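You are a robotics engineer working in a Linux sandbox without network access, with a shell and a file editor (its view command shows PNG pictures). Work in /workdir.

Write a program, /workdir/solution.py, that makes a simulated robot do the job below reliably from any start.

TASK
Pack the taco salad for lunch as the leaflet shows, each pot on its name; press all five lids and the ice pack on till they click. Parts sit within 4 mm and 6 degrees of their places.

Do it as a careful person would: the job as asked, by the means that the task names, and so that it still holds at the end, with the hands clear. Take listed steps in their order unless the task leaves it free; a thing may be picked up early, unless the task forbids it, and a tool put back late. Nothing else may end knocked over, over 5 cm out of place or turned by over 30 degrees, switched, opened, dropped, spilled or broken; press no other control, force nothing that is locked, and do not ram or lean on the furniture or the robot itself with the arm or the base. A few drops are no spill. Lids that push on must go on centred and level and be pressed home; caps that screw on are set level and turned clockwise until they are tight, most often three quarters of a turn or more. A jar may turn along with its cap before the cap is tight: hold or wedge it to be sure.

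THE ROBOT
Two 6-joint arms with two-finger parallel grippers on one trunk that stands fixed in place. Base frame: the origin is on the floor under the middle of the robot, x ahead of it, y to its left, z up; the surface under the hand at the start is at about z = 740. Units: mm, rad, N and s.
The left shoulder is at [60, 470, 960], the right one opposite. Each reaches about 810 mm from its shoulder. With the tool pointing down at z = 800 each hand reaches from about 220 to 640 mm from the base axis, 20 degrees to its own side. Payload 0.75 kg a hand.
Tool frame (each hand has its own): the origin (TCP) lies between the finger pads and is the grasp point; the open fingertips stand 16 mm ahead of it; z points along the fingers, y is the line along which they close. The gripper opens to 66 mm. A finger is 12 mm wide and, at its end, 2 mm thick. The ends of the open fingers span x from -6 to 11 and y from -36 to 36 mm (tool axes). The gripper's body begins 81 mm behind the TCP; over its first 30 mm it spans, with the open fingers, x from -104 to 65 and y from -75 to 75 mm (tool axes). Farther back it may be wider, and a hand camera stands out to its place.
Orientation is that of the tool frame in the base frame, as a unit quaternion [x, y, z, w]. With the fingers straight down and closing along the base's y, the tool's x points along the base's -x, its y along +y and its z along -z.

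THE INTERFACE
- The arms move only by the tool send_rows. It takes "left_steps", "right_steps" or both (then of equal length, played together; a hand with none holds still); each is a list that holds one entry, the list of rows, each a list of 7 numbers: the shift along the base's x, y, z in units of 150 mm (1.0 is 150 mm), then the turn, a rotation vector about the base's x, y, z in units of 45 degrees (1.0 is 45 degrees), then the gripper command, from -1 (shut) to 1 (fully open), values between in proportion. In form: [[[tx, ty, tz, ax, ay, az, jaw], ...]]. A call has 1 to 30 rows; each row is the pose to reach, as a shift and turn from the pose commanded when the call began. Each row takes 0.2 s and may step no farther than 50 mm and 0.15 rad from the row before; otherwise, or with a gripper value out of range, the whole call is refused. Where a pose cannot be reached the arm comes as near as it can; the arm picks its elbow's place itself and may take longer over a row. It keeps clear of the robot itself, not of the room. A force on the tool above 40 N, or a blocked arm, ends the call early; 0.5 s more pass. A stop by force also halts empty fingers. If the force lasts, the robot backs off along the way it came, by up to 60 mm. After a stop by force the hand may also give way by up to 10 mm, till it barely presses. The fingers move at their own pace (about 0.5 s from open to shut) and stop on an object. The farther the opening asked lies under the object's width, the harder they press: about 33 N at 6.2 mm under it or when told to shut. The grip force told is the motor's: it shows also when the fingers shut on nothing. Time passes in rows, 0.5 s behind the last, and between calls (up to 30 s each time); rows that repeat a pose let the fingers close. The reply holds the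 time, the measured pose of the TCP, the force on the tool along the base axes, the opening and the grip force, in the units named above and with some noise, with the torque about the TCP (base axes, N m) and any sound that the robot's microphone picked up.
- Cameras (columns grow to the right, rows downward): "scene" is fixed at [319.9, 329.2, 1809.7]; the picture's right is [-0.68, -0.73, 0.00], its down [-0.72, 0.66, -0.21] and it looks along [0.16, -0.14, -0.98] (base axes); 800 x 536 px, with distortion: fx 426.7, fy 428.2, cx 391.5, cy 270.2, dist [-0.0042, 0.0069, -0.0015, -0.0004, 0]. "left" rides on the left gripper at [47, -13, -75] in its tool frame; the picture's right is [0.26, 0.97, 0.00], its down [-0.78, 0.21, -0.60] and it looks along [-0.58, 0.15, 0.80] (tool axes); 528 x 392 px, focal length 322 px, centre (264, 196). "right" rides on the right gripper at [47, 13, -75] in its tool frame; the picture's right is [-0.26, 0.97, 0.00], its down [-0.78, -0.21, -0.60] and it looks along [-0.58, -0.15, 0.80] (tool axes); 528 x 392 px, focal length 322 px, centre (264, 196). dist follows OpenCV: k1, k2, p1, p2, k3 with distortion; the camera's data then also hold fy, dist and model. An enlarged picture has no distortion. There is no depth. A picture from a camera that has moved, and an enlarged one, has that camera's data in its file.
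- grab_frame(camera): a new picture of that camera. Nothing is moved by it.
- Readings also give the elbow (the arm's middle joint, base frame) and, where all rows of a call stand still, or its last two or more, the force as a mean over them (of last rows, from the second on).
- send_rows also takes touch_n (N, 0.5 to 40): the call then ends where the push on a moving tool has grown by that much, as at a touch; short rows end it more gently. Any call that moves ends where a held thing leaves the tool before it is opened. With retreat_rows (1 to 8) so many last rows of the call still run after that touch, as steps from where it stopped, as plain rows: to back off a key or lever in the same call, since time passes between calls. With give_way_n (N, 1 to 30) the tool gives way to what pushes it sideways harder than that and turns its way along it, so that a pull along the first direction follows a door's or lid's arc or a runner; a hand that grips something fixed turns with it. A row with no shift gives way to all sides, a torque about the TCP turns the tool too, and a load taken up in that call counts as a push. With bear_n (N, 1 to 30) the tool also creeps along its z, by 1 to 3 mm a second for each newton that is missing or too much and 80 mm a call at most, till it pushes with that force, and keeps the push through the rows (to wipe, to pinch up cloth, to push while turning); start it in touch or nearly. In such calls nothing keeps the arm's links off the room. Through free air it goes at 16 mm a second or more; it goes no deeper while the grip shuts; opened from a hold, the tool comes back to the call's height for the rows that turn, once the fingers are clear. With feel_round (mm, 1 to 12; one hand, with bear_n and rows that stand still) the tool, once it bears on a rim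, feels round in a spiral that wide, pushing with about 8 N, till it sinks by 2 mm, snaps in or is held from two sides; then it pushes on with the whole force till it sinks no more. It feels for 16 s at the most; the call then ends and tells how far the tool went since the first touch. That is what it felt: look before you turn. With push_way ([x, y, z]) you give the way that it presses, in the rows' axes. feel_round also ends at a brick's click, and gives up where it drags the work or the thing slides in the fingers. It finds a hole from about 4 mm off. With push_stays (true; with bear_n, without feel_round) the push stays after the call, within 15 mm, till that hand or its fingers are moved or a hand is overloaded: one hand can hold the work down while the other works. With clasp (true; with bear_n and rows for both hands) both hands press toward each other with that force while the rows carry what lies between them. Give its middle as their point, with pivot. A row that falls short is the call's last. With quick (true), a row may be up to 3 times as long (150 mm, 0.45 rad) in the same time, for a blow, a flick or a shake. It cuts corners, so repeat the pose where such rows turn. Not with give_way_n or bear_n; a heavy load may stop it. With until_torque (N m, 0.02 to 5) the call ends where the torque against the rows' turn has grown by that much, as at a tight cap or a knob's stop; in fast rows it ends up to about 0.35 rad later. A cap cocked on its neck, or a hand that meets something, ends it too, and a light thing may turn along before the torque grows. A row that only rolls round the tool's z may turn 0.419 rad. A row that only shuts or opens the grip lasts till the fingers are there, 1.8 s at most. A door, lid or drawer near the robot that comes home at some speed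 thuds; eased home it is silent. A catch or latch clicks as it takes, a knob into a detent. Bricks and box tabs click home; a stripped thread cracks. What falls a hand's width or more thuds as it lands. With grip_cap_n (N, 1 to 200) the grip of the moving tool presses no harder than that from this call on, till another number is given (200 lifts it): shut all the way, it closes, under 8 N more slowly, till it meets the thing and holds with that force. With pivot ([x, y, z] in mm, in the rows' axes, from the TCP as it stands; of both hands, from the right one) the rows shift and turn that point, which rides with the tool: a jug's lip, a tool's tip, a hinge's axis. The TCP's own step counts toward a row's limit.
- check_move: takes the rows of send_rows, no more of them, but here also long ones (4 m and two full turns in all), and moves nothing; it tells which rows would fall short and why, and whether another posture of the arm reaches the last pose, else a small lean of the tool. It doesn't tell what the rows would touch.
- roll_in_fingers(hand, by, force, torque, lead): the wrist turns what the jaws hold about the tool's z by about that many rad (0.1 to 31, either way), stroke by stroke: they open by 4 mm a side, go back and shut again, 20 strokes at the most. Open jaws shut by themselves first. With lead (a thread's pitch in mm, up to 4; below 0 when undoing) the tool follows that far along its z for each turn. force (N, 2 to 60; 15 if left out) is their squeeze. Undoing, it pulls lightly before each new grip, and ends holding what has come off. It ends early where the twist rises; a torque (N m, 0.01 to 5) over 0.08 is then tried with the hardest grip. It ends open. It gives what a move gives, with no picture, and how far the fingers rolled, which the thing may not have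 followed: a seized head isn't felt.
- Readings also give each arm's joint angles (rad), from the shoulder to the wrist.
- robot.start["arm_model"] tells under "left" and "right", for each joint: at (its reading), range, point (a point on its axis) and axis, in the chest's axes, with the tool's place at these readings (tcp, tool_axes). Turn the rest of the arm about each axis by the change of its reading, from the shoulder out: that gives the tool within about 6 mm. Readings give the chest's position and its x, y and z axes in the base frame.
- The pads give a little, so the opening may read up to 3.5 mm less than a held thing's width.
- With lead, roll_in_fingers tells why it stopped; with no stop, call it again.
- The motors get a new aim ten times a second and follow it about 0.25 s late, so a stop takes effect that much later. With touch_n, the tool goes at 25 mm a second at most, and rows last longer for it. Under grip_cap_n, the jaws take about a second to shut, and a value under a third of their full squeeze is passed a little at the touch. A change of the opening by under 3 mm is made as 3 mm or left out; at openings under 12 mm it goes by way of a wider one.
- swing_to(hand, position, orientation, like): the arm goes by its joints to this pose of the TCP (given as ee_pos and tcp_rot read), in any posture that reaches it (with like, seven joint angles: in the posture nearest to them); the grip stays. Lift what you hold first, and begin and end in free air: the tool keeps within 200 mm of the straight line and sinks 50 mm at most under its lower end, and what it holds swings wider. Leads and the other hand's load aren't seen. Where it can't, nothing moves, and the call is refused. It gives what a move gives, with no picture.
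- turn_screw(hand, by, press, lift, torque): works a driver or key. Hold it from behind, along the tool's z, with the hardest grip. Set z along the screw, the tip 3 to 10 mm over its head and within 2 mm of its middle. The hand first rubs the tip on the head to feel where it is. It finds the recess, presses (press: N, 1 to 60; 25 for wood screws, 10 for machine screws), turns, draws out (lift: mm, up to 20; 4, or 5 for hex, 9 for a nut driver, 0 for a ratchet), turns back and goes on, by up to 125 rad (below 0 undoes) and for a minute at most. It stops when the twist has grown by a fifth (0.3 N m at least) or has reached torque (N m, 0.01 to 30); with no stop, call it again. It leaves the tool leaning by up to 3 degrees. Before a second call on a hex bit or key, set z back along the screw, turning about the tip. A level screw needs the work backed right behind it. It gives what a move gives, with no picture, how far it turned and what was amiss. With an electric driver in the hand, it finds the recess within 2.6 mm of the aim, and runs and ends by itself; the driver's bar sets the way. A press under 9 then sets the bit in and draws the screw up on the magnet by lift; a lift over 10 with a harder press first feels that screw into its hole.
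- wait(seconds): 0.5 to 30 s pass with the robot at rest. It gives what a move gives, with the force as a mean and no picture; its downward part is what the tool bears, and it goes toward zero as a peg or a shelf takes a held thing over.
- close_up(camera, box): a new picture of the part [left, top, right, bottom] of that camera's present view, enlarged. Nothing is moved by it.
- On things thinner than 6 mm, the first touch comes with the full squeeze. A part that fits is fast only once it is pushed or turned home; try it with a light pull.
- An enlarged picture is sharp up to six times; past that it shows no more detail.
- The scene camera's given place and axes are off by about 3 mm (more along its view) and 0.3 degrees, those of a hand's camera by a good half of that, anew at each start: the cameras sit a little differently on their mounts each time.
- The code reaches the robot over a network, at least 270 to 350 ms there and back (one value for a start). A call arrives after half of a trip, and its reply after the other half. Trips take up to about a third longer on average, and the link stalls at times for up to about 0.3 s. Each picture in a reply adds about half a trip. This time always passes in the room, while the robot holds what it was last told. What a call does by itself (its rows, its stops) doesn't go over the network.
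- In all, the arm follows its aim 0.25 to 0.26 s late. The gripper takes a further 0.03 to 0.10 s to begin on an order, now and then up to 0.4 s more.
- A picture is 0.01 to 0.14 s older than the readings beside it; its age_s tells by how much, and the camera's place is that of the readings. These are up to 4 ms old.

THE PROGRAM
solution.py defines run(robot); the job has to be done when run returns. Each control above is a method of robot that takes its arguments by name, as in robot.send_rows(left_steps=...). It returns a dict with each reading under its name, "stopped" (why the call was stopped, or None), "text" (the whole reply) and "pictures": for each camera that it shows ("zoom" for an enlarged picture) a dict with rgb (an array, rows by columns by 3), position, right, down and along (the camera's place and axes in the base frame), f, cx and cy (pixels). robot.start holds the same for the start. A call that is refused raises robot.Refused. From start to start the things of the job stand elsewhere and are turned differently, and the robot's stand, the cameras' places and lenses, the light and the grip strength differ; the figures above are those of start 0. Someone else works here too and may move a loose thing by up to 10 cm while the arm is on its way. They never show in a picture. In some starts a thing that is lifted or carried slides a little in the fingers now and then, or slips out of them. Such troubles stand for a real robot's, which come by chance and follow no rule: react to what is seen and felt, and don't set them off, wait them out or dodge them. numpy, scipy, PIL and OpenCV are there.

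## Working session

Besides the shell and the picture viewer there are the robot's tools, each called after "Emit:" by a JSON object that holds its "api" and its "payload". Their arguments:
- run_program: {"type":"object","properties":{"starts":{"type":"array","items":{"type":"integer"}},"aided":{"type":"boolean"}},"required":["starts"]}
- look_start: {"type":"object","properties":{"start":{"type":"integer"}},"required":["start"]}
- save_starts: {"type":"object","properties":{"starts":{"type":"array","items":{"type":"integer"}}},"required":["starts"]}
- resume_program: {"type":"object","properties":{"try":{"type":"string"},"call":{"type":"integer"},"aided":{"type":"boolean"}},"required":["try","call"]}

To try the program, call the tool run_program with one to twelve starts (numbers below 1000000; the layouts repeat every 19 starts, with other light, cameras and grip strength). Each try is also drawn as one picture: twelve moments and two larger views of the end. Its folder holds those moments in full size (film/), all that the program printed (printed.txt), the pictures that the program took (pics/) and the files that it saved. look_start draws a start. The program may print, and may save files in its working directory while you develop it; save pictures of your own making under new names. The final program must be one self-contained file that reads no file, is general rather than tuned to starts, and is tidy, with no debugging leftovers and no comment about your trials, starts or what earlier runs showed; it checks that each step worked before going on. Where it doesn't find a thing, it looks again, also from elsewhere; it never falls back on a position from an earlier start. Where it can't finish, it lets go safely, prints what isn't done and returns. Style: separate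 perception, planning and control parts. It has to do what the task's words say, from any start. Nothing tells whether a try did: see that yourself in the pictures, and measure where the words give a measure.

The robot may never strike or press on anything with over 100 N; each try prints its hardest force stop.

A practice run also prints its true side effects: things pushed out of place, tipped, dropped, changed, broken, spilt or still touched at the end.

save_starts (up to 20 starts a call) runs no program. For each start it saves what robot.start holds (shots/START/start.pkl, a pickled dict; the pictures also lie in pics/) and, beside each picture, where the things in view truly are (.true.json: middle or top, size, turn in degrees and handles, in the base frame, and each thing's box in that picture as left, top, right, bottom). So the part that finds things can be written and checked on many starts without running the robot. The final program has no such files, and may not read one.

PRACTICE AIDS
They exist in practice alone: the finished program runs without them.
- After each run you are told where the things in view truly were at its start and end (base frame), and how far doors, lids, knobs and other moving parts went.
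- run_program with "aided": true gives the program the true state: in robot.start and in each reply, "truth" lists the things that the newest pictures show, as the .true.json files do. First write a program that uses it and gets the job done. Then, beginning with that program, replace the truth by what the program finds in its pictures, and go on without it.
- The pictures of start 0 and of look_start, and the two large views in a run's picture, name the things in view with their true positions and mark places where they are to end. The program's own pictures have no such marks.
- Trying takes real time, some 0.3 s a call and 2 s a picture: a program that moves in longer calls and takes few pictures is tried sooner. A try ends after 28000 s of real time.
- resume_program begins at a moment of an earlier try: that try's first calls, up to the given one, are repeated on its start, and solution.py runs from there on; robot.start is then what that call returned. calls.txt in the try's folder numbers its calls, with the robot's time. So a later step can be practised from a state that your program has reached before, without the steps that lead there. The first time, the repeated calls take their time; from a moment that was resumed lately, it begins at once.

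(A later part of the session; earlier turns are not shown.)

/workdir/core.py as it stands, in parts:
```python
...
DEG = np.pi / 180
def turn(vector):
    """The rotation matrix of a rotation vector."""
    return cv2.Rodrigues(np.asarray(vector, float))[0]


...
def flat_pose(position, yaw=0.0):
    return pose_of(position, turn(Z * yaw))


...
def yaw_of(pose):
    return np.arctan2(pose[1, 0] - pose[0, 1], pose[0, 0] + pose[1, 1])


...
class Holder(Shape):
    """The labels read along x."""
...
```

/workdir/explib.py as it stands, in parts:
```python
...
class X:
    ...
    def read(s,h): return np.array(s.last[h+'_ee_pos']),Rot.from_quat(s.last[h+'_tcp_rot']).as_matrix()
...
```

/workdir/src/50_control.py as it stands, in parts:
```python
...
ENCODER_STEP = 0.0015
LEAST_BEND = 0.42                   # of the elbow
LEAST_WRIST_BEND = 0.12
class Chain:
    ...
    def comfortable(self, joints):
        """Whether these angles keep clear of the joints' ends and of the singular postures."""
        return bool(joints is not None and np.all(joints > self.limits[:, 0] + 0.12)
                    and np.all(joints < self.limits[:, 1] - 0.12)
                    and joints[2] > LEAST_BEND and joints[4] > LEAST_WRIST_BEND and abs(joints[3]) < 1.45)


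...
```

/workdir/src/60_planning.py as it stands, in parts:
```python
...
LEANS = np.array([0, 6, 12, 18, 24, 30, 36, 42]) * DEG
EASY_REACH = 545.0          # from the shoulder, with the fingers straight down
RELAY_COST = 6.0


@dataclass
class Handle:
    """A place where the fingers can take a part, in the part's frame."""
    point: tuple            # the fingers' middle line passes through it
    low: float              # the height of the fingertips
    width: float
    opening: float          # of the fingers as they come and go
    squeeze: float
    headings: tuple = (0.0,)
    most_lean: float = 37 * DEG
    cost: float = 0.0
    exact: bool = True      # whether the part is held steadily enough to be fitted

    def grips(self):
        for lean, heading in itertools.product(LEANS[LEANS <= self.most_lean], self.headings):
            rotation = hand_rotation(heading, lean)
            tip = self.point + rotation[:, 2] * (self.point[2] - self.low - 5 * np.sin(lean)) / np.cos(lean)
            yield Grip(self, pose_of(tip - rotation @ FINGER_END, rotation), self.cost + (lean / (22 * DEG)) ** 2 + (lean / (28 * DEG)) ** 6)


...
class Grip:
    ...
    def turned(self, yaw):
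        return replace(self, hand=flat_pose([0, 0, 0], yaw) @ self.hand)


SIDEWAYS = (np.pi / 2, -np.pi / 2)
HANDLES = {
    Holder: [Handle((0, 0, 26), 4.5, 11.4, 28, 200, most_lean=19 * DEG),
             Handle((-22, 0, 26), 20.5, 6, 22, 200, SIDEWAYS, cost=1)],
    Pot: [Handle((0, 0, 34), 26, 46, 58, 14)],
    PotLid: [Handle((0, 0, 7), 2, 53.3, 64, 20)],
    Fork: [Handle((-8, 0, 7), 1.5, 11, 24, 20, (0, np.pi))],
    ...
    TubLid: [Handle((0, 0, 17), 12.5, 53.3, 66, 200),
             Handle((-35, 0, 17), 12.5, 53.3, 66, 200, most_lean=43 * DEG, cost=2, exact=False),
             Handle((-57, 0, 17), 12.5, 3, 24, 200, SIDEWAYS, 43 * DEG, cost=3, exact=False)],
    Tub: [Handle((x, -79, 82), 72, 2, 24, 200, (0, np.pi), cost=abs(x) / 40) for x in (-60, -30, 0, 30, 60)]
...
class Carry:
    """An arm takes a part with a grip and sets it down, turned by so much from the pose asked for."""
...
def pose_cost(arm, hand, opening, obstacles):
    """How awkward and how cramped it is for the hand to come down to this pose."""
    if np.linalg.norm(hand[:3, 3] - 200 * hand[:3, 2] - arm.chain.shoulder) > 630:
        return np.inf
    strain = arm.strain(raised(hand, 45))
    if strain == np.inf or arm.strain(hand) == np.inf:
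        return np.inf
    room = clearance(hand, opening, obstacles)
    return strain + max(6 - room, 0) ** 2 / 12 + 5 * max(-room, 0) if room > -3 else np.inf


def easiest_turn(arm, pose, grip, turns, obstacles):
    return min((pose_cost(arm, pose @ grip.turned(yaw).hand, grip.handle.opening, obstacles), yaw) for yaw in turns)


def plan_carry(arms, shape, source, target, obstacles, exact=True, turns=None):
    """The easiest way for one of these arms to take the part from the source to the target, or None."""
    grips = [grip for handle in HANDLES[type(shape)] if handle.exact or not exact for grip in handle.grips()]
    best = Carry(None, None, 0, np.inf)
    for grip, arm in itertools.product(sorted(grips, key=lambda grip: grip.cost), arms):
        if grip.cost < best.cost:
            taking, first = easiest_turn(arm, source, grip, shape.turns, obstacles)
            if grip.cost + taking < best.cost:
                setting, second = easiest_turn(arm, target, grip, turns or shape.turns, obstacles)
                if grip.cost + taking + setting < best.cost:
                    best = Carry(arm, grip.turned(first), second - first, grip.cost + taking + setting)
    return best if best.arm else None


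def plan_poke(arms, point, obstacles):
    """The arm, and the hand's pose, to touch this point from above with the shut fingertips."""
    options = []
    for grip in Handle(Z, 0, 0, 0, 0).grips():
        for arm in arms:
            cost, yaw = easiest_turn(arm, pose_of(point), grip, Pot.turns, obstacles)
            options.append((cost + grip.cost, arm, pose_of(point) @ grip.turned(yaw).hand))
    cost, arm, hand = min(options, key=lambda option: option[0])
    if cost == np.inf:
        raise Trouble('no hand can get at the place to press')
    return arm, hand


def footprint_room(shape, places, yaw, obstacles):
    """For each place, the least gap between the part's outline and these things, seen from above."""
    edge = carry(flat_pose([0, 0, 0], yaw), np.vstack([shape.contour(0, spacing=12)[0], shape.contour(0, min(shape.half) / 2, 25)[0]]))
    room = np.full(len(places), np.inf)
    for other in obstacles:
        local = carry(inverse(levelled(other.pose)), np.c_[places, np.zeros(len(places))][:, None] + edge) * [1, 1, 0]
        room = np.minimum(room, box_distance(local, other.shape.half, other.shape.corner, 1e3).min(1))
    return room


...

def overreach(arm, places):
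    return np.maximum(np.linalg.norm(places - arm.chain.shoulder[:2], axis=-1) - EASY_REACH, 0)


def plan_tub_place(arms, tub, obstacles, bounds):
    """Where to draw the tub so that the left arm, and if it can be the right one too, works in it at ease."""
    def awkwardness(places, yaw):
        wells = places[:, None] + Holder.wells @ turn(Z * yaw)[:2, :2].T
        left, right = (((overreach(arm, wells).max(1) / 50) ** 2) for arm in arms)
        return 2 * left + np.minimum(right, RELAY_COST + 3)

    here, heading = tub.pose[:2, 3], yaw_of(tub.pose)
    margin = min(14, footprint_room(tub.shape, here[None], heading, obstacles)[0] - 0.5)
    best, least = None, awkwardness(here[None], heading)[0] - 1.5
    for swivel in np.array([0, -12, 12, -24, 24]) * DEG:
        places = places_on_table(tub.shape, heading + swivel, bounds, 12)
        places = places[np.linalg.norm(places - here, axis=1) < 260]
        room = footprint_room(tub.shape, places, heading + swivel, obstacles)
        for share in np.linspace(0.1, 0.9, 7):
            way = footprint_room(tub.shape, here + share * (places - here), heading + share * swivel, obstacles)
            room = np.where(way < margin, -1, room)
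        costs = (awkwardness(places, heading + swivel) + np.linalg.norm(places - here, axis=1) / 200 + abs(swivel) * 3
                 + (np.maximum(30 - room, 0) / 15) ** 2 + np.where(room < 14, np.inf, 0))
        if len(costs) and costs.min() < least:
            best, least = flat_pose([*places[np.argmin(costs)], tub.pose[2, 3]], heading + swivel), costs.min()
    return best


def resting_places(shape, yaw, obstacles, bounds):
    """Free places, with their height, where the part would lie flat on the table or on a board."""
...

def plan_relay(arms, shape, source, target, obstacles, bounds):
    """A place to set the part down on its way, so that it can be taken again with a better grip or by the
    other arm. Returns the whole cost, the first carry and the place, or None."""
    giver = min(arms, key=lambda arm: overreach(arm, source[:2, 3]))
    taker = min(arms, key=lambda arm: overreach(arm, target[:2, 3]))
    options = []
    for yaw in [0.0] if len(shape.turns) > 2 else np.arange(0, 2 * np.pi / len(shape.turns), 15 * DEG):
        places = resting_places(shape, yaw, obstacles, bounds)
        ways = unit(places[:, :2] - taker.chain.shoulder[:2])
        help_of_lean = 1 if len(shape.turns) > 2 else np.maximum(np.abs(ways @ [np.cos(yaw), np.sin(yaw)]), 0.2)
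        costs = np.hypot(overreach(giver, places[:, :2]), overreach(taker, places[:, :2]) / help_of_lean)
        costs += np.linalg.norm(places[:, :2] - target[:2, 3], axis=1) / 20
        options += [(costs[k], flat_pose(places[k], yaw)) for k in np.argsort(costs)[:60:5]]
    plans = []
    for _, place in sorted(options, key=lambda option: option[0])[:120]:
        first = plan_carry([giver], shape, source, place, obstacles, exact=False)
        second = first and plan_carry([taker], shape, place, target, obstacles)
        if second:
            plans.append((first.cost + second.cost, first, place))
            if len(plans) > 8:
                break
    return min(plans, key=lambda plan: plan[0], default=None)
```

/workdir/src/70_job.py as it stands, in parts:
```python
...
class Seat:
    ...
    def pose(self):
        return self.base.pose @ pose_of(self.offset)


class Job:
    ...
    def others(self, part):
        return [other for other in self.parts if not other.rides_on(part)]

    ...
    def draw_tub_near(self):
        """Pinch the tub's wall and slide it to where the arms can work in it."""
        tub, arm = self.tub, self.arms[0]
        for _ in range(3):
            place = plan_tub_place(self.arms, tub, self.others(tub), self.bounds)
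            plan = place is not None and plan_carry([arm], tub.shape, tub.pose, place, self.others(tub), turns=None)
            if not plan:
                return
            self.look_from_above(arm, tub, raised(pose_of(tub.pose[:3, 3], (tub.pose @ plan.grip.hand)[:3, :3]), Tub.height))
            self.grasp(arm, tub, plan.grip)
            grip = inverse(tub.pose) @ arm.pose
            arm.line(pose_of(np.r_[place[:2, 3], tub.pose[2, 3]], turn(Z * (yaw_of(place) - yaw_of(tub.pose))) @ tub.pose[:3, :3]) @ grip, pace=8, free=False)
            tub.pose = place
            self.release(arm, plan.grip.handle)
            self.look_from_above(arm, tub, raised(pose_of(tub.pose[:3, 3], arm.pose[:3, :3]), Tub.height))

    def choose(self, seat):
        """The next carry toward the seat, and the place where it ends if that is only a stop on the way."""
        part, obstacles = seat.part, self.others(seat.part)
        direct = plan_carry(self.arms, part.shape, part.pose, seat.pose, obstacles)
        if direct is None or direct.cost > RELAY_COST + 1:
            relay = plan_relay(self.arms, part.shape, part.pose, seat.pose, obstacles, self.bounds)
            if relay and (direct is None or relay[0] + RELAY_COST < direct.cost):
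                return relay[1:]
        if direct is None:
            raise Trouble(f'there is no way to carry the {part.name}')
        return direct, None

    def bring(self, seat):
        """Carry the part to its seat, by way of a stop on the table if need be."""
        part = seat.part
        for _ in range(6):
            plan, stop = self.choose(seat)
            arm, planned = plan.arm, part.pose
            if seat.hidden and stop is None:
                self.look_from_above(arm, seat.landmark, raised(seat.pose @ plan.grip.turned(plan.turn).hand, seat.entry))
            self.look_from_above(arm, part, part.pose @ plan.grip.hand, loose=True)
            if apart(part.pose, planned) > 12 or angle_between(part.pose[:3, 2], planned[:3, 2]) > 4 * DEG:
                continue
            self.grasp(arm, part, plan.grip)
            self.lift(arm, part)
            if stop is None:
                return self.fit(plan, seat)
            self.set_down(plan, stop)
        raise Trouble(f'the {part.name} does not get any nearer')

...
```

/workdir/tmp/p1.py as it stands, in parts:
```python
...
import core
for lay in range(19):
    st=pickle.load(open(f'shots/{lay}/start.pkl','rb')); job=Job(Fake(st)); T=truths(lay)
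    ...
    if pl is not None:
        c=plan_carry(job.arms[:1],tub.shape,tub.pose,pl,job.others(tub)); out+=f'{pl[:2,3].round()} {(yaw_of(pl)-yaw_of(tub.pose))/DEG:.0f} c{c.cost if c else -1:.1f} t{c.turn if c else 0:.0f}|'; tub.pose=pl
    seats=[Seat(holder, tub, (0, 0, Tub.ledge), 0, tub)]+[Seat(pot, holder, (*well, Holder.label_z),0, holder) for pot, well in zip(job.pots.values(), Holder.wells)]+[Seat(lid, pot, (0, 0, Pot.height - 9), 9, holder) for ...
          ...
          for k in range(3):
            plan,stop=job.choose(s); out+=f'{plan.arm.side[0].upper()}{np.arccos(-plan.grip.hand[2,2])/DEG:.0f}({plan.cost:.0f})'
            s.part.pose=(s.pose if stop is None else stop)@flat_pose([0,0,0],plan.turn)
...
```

```bash
cd /workdir && python3 - <<'EOF'
s=open('src/50_control.py').read()
s=s.replace('''        return bool(joints is not None and np.all(joints > self.limits[:, 0] + 0.12)
                    and np.all(joints < self.limits[:, 1] - 0.12)
''','''        return bool(joints is not None and np.all(joints > self.limits[:, 0] + JOINT_MARGIN)
                    and np.all(joints < self.limits[:, 1] - JOINT_MARGIN)
''').replace("LEAST_BEND = 0.42 ","JOINT_MARGIN = np.array([0.12, 0.035, 0.12, 0.12, 0.12, 0.2])\nLEAST_BEND = 0.38 ")
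open('src/50_control.py','w').write(s)

s=open('src/60_planning.py').read()
s=s.replace("self.cost + (lean / (22 * DEG)) ** 2 + (lean / (28 * DEG)) ** 6)","self.cost + lean_cost(lean))")
s=s.replace('''@dataclass
class Handle:''','''def lean_cost(lean):
    return (lean / (22 * DEG)) ** 2 + (lean / (28 * DEG)) ** 6


@dataclass
class Handle:''')
s=s.replace("EASY_REACH = 545.0          # from the shoulder, with the fingers straight down\n","EASY_REACH = 575.0          # from the shoulder to the wrist\nHAND_LENGTH = 200.0         # from the wrist to the TCP\n")
s=s.replace("- 200 * hand[:3, 2]","- HAND_LENGTH * hand[:3, 2]")
s=s.replace("    exact: bool = True      # whether the part is held steadily enough to be fitted\n","")
s=s.replace('''             Handle((-35, 0, 17), 12.5, 53.3, 66, 200, most_lean=43 * DEG, cost=2, exact=False),
             Handle((-57, 0, 17), 12.5, 3, 24, 200, SIDEWAYS, 43 * DEG, cost=3, exact=False)],''','''             Handle((-35, 0, 17), 12.5, 53.3, 66, 200, cost=2)]
    + [Handle((-57, y, 17), 12.5, 3, 24, 200, SIDEWAYS, 43 * DEG, cost=4 + abs(y) / 5) for y in (0, -12, 12)],''')
a=s.index("def easiest_turn"); b=s.index("def plan_poke")
s=s[:a]+'''def easiest_turn(arm, pose, grip, turns, obstacles):
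    return min((pose_cost(arm, pose @ grip.turned(yaw).hand, grip.handle.opening, obstacles), yaw) for yaw in turns)


class CarryPlanner:
    """Plans carries of one part among these obstacles."""

    def __init__(self, shape, obstacles):
        self.shape, self.obstacles = shape, obstacles
        self.grips = sorted((grip for handle in HANDLES[type(shape)] for grip in handle.grips()), key=lambda grip: grip.cost)
        self.known = {}

    def end(self, arm, pose, grip):
        key = arm.side, pose.tobytes(), id(grip)
        if key not in self.known:
            self.known[key] = easiest_turn(arm, pose, grip, self.shape.turns, self.obstacles)
        return self.known[key]

    def plan(self, arms, source, target, limit=np.inf):
        """The easiest way for one of these arms to take the part from the source to the target, or None."""
        best = None
        for grip, arm in itertools.product(self.grips, arms):
            if grip.cost >= limit:
                break
            taking, first = self.end(arm, source, grip)
            if grip.cost + taking < limit:
                setting, second = self.end(arm, target, grip)
                if grip.cost + taking + setting < limit:
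                    limit = grip.cost + taking + setting
                    best = Carry(arm, grip.turned(first), second - first, limit)
        return best

    def plan_relay(self, arms, source, target, bounds, limit):
        """A stop on the way, from which the part can be taken with a better grip or by the other arm.
        Returns the first carry and the stop, or None."""
        round_part = len(self.shape.turns) > 2
        giver = min(arms, key=lambda arm: np.linalg.norm(arm.chain.shoulder - source[:3, 3]))
        options = []
        for yaw in [0.0] if round_part else np.arange(0, 2 * np.pi / len(self.shape.turns), 15 * DEG):
            places = resting_places(self.shape, yaw, self.obstacles, bounds)
            for taker in arms:
                costs = (reach_cost(giver, places) + reach_cost(taker, places, None if round_part else yaw)
                         + reach_cost(taker, target[:2, 3]) + np.linalg.norm(places - target[:3, 3], axis=1) / 400)
                options += [(costs[k], taker, flat_pose(places[k], yaw)) for k in np.argsort(costs)[:40:5]]
        best, tried = None, 0
        for _, taker, stop in sorted(options, key=lambda option: option[0]):
            second = self.plan([taker], stop, target, limit)
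            first = second and self.plan([giver], source, stop, limit - second.cost)
            if first:
                best, limit = (first, stop), first.cost + second.cost
            tried += best is not None
            if tried > (5 if round_part else 25):
                break
        return best


'''+s[b:]
a=s.index("def overreach"); b=s.index("    here, heading =")
s=s[:a]+'''def reach_cost(arm, places, heading=None):
    """A quick guess at the cost of the lean that it takes to reach these places: along this line, or any."""
    ways = places[..., :2] - arm.chain.shoulder[:2]
    distance = np.linalg.norm(ways, axis=-1)
    along = distance if heading is None else np.abs(ways @ [np.cos(heading), np.sin(heading)])
    spare = EASY_REACH ** 2 - distance ** 2 + along ** 2
    shift = along - np.sign(spare) * np.sqrt(np.abs(spare))
    return lean_cost(np.clip(shift, 0, None) / HAND_LENGTH * 1.05) + (np.maximum(distance - 500, 0) / 100) ** 2


def plan_tub_place(arms, tub, obstacles, bounds):
    """Where to draw the tub so that the left arm, and if it can be the right one too, works in it at ease."""
    def awkwardness(places, yaw):
        wells = places[:, None] + Holder.wells @ turn(Z * yaw)[:2, :2].T
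        left, right = (np.c_[reach_cost(arm, wells), np.tile(reach_cost(arm, places, yaw), (3, 1)).T] for arm in arms)
        return left[:, :5].sum(1) + np.minimum(right, left + RELAY_COST + 3).sum(1)

'''+s[b:]
s=s.replace("awkwardness(here[None], heading)[0] - 1.5","awkwardness(here[None], heading)[0] - 3").replace("np.array([0, -12, 12, -24, 24]) * DEG","np.arange(-48, 49, 12) * DEG")
s=s[:s.index("def plan_relay(arms, shape")].rstrip()+"\n"
open('src/60_planning.py','w').write(s)

s=open('src/70_job.py').read()
s=s.replace("plan_carry([arm], tub.shape, tub.pose, place, self.others(tub), turns=None)","CarryPlanner(tub.shape, self.others(tub)).plan([arm], tub.pose, place)")
a=s.index("        part, obstacles = seat.part"); b=s.index("        if direct is None:\n            raise")
s=s[:a]+'''        part = seat.part
        planner = CarryPlanner(part.shape, self.others(part))
        direct = planner.plan(self.arms, part.pose, seat.pose)
        limit = direct.cost - RELAY_COST if direct else np.inf
        relay = limit > 2 and planner.plan_relay(self.arms, part.pose, seat.pose, self.bounds, limit)
        if relay:
            return relay
'''+s[b:]
open('src/70_job.py','w').write(s)
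s=open('tmp/p1.py').read()
s=s.replace("plan_carry(job.arms[:1],tub.shape,tub.pose,pl,job.others(tub))","CarryPlanner(tub.shape,job.others(tub)).plan(job.arms[:1],tub.pose,pl)").replace("range(19)","range(int(sys.argv[1]),19,2)").replace("{(yaw_of(pl)-yaw_of(tub.pose))/DEG:.0f}","{yaw_of(tub.pose)/DEG:.0f}>{yaw_of(pl)/DEG:.0f}")
s=s.replace("({plan.cost:.0f})'","{\"p\" if plan.grip.handle.width<7 else \"\"}({plan.cost:.0f})'")
open('tmp/p1.py','w').write(s)
EOF
(./r tmp/p1.py 0 > tmp/a.txt 2>&1 & sleep 1; python3 tmp/p1.py 1 > tmp/b.txt 2>&1; wait); sort -n tmp/a.txt tmp/b.txt
```

```text
 0 [ 625.  158.]->[ 537.  190.] -9>3 c0.3 t0| ho:L6p(1) mi:L18(1) be:L6(1) to:L6(0) ch:L0(1) po:L24(3) po:L18(2) po:R6(3)L6(2) po:R6(3)L0(2) fo:L6(2) tu:R36p(14)L24(2) ic:R12(1)L0(1) 16
 1 [ 641.  150.]->[ 449.  128.] 12>0 c0.5 t0| ho:L12p(1) mi:L6(0) be:L6(0) to:L6(0) ch:L6(1) po:L30(8) po:R18(4) po:R12(3)L30(5) po:R12(3)L30(5) fo:L30(6) tu:R30p(10)L24(4) ic:R0(0)L18(2) 13
 2 [ 503.   49.]->[ 359.   46.] -98>-74 c0.1 t0| ho:L0(0) mi:L0(1) be:L6(0) to:L0(1) ch:L6(0) po:R24(3) po:R6(2) po:R12(2) po:R0(1) fo:L6(4) tu:R12(1) ic:R12(2) 8
 3 [ 568.   89.]->[ 458.   67.] -172>176 c0.2 t0| ho:L6p(1) mi:L18(1) be:L6(0) to:L6(0) ch:L6(1) po:R24(4) po:R12(2) po:R0(2)L30(9) po:R30(6) fo:R0(4)L30(6) tu:R30(6)R24p(6) ic:R0(0)L36(8) 32
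 4 [ 478.   60.]->[ 345.   53.] -88>-88 c0.1 t0| ho:L0(1) mi:L6(1) be:L6(0) to:L0(1) ch:L6(0) po:R24(4) po:R0(1) po:R18(2) po:R0(1) fo:R12(3) tu:R12(1) ic:R12(1) 8
 5 [ 544.   46.]->[ 378.   41.] -93>-93 c0.3 t0| ho:L6(1) mi:L6(0) be:L12(0) to:L6(1) ch:L6(0) po:R24(4) po:R6(2) po:R18(3) po:R0(1) fo:R12(3) tu:R18(2) ic:R12(1) 7
 6 [ 532.   50.]->[ 375.   60.] 101>89 c0.2 t0| ho:L0(0) mi:L6(0) be:L6(0) to:L0(1) ch:L6(0) po:R30(6) po:R12(2) po:R24(4) po:R0(1) fo:R18(3) tu:R18(1) ic:R18(2) 7
 7 [494.  -9.]->[339.  -8.] -90>-90 c0.3 t0| ho:L0(0) mi:L6(1) be:L18(1) to:L0(1) ch:L6(0) po:R12(2) po:R0(1) po:R6(1) po:R0(2) fo:R0(2) tu:R0(0) ic:R0(1) 8
 8 [ 574.   69.]->[ 422.   57.] 173>-175 c0.2 t0| ho:L0(1) mi:L6(0) be:L6(0) to:L6(0) ch:L12(1) po:R18(2) po:R36(9) po:R0(1) po:R18(3) fo:R24(6) tu:R24(4) ic:R30(5) 9
 9 [ 538.  193.]->[ 349.  179.] 172>-176 c0.1 t0| ho:L0(1) mi:L6(0) be:L6(0) to:L6(0) ch:L6(0) po:L0(1) po:L6(2) po:L24(3) po:R0(2)L0(1) fo:L0(2) tu:R30p(10) ic:L24(3) 12
10 [ 543.   34.]->[ 374.   41.] -4>-4 c0.2 t0| ho:L0(1) mi:L6(0) be:L6(0) to:L6(0) ch:L12(0) po:R12(2) po:R24(3) po:R0(1) po:R6(1) fo:R12(3) tu:R18(1) ic:R18(2) 6
11 [ 554.    5.]->[408.  -1.] -25>-1 c0.7 t0| ho:L6(1) mi:L6(0) be:L6(0) to:L12(1) ch:L24(2) po:R6(2) po:R24(3) po:R0(1) po:R6(1) fo:R0(3) tu:R18(1) ic:R6(1) 10
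12 [ 577.   45.]->[ 465.   46.] -14>22 c0.3 t0| ho:L6(1) mi:L6(0) be:L6(0) to:L12(1) ch:L18(1) po:R18(2) po:R0(2)L30(9) po:R6(2) po:R36(12) fo:R24(5) tu:R24(3) ic:R24(4) 18
13 [ 589.   46.]->[ 407.   27.] -174>-174 c0.9 t0| ho:L0(1) mi:L6(0) be:L6(0) to:L6(0) ch:L18(1) po:R12(2) po:R24(5) po:R0(1) po:R12(2) fo:R12(3) tu:R18(1) ic:R18(2) 7
14 [ 529.   55.]->[ 391.   17.] 24>0 c0.3 t0| ho:L0(1) mi:L6(0) be:L6(0) to:L6(0) ch:L18(1) po:R12(2) po:R24(3) po:R0(1) po:R6(1) fo:R0(3) tu:R18(2) ic:R12(1) 9
15 [501. -68.]->[350. -26.] -89>-89 c1.5 t0| ho:L6(1) mi:L6(1) be:L18(1) to:L0(1) ch:L12(1) po:R12(1) po:R0(1) po:R6(1) po:R0(0) fo:R0(3) tu:R0(0) ic:R0(1) 7
16 [ 470.   52.]->[ 332.   38.] -89>-89 c0.1 t0| ho:L0(0) mi:L6(1) be:L6(0) to:L0(1) ch:L6(0) po:R18(3) po:R0(1) po:R12(2) po:R0(1) fo:R6(2) tu:R6(0) ic:R6(1) 7
17 [ 571.   59.]->[ 400.   13.] 156>180 c0.3 t0| ho:L6(1) mi:L6(0) be:L6(0) to:L6(0) ch:L18(1) po:R12(2) po:R24(3) po:R0(1) po:R6(1) fo:R0(4) tu:R12(1) ic:R12(1) 8
18 [ 604.  149.]->[ 532.  161.] -89>-77 c0.2 t0| ho:L12p(1) mi:L6(0) be:L18(1) to:L6(1) ch:L6(0) po:L24(4) po:R6(3)L18(2) po:R6(3)L0(2) po:R6(3)L6(2) fo:L0(4) tu:FAIL ic:R18(1)L0(1) 17
```

```bash
cd /workdir && ls && wc -l src/* dev.py exp1.py && cat build.sh r exp1.py dev.py
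```

```text
__pycache__
bat.py
build.sh
core.py
dev.py
exp1.py
explib.py
kin0.py
off.py
pics
r
runs
sheet.py
shots
solution.py
src
start0
tmp
vis0.py
  128 src/10_geometry.py
  314 src/20_shapes.py
  158 src/30_fitting.py
   44 src/40_finding.py
   85 src/45_sight.py
  312 src/50_control.py
  237 src/60_planning.py
  277 src/70_job.py
   74 dev.py
    7 exp1.py
 1636 total
#!/bin/bash
# ./build.sh            -> final solution.py ; ./build.sh dev exp.py -> with logging and an experiment
cd /workdir; cat src/*.py > core.py
if [ "$1" = dev ]; then cat core.py dev.py $2 > solution.py; else cp core.py solution.py; fi
python3 -c "import ast;ast.parse(open('solution.py').read())"
#!/bin/bash
cd /workdir; cat src/*.py > core.py; PYTHONPATH=/workdir:$PYTHONPATH python3 "$@"
import json
def survey(job):
    job.robot.truth = json.load(open('/workdir/shots/%d/pics/000_scene.true.json' % LAYOUT))
    _s = scan_table; T = job.robot.truth
    globals()['scan_table'] = lambda r: (_s(r), setattr(job.robot, 'truth', T)); truth_survey(job)
Job.survey = survey
LAYOUT = 16


# ---------------- development logging (not part of the final program)
import pickle, time, traceback, sys, os
np.set_printoptions(suppress=True, linewidth=220, precision=2, sign=' ')
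def fmt(step): return np.r_[step[:3], step[3:] / DEG]
def pf(p): return f'[{p[0,3]:.1f} {p[1,3]:.1f} {p[2,3]:.1f} yaw {yaw_of(p)/DEG:.1f} tilt {tilt_of(p)/DEG:.1f}]'
class Rec:
    def __init__(s, robot): s.r, s.n, s.log, s.start, s.Refused, s.t, s.truth = robot, 0, [], robot.start, robot.Refused, 0, robot.start.get('truth')
    def __getattr__(s, name):
        def call(**kw):
            r = getattr(s.r, name)(**kw); s.n += 1; s.t = r.get('time', s.t); s.truth = r.get('truth') or s.truth
            extra = [l for l in r['text'].split('\n') if any(w in l.lower() for w in ('sound', 'heard', 'click', 'thud', 'stopped', 'reach'))]
            if extra: print(f'   #{s.n} TEXT', ' | '.join(extra)[:300])
            return r
        return call
REC = None; FITS = []
_fit = fit_pose
def fit_pose(picture, shape, guess, spread, hulls=(), margin=1.5):
    f = _fit(picture, shape, guess, spread, hulls, margin)
    nm = type(shape).__name__ if not isinstance(shape, Group) else 'G' + type(shape.members[0][0]).__name__ + str(len(shape.members))
    if not hasattr(picture, 'tag'):
        picture.tag = REC.n; PICS[REC.n] = dict(jpg=cv2.imencode('.png', picture.rgb)[1], pose=picture.pose, f=picture.focal, c=picture.centre, blocked=cv2.imencode('.png', picture.blocked)[1])
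    FITS.append((picture.tag, nm, pickle.dumps(to_plain(shape)), guess, spread, list(hulls), f.pose, f.found, f.sought))
    if not QUIET: print(f'   #{picture.tag} fit {nm} {f.found}/{f.sought}', fmt(step_between(guess, f.pose)))
    return f
def to_plain(shape):
    if isinstance(shape, Group): return ('Group', [(to_plain(s), p) for s, p in shape.members], [(to_plain(s), p) for s, p in shape.bystanders])
    return (type(shape).__name__, dict(vars(shape)))
PICS = {}; QUIET = False; MOVES = []
def traced(cls, name, show):
    f = getattr(cls, name)
    def g(self, *a, **k):
        return show(f, self, *a, **k)
    setattr(cls, name, g)
def _line(f, s, goal, pace=15.0, free=True):
    f(s, goal, pace, free); e = step_between(goal, s.pose); MOVES.append((s.side, free, e))
    if not free or pace == 10: print(f'  #{REC.n} {s.side[0]} {"set" if free else "low"} z {s.pose[2,3]:.1f} err', fmt(e), 'F', s.force)
traced(Arm, 'line', _line)
def _push(f, s, over, force):
    f(s, over, force); print(f'  #{REC.n} {s.side[0]} push {force} off', fmt(step_between(over, s.pose)), 'F', s.force, 'w', s.opening, 'dq', (s.chain.solve(s.command) - s.joints).round(3) * 1000)
traced(Arm, 'push', _push)
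def _jaw(f, s, opening, squeeze=200):
    n = REC.n; f(s, opening, squeeze)
    if REC.n > n and opening == 0: print(f'  #{REC.n} {s.side[0]} shut -> {s.opening}')
traced(Arm, 'set_jaw', _jaw)
def _choose(f, s, seat):
    t = time.process_time(); plan, stop = f(s, seat); h = seat.part.pose @ plan.grip.hand
    print(f'#{REC.n} t {REC.t:.0f} PLAN {seat.part.name} {pf(seat.part.pose)} {plan.arm.side} cost {plan.cost:.1f} lean {np.arccos(-plan.grip.hand[2,2])/DEG:.0f} pt {plan.grip.handle.point} head {np.arctan2(-h[1,0],-h[0,0])/DEG:.0f} stop {stop is not None and pf(stop)} cpu {time.process_time()-t:.1f}')
    return plan, stop
traced(Job, 'choose', _choose)
_tp = plan_tub_place
def plan_tub_place(arms, tub, obstacles, bounds):
    p = _tp(arms, tub, obstacles, bounds); print(f'#{REC.n} TUB {pf(tub.pose)} ->', p is not None and pf(p)); return p
_scan = scan_table
def scan_table(robot, scale=0.8):
    v = _scan(robot, scale); pickle.dump(dict(png=cv2.imencode('.png', v.rgb)[1], blocked=cv2.imencode('.png', v.blocked)[1], pose=v.pose, f=v.focal, c=v.centre), open(f'scan{REC.n:04d}.pkl', 'wb')); return v
def dev_run(robot, body):
    global REC
    REC = Rec(robot); t0 = time.time(); job = Job(REC)
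    try: body(job)
    except Exception: traceback.print_exc(file=sys.stdout)
    print('calls', REC.n, 'sim', REC.t, 'real', round(time.time() - t0))
    for a in job.arms: print(a.side, 'friction', a.friction.state.T * 1000)
    pickle.dump(dict(pics=PICS, fits=FITS, moves=MOVES), open('log.pkl', 'wb'))
def run(robot): dev_run(robot, Job.run)
def truth_survey(job):
    scan_table(job.robot); T = job.robot.truth; T = T['things'] if isinstance(T, dict) else T
    tp = lambda t: flat_pose([*t['centre'][:2], t['centre'][2] - t['size'][2] / 2], t['yaw'] * DEG)
    get = lambda n: [tp(t) for t in T if t['name'] == n]
    for p, n in ((job.tub, 'salad tub'), (job.holder, 'pot holder'), (job.fork, 'travel fork'), (job.tub_lid, 'tub lid'), (job.ice, 'ice pack')): p.pose = get(n)[0]
    for k, p in job.pots.items(): p.pose = get(k.replace('beans', 'bean') + ' pot')[0]
    for p, q in zip(job.lids, sorted(get('pot lid'), key=lambda q: -q[1, 3])): p.pose = q
    for p, q in zip(job.boards, sorted(get('prep board'), key=lambda q: q[1, 3])): p.pose = q
```

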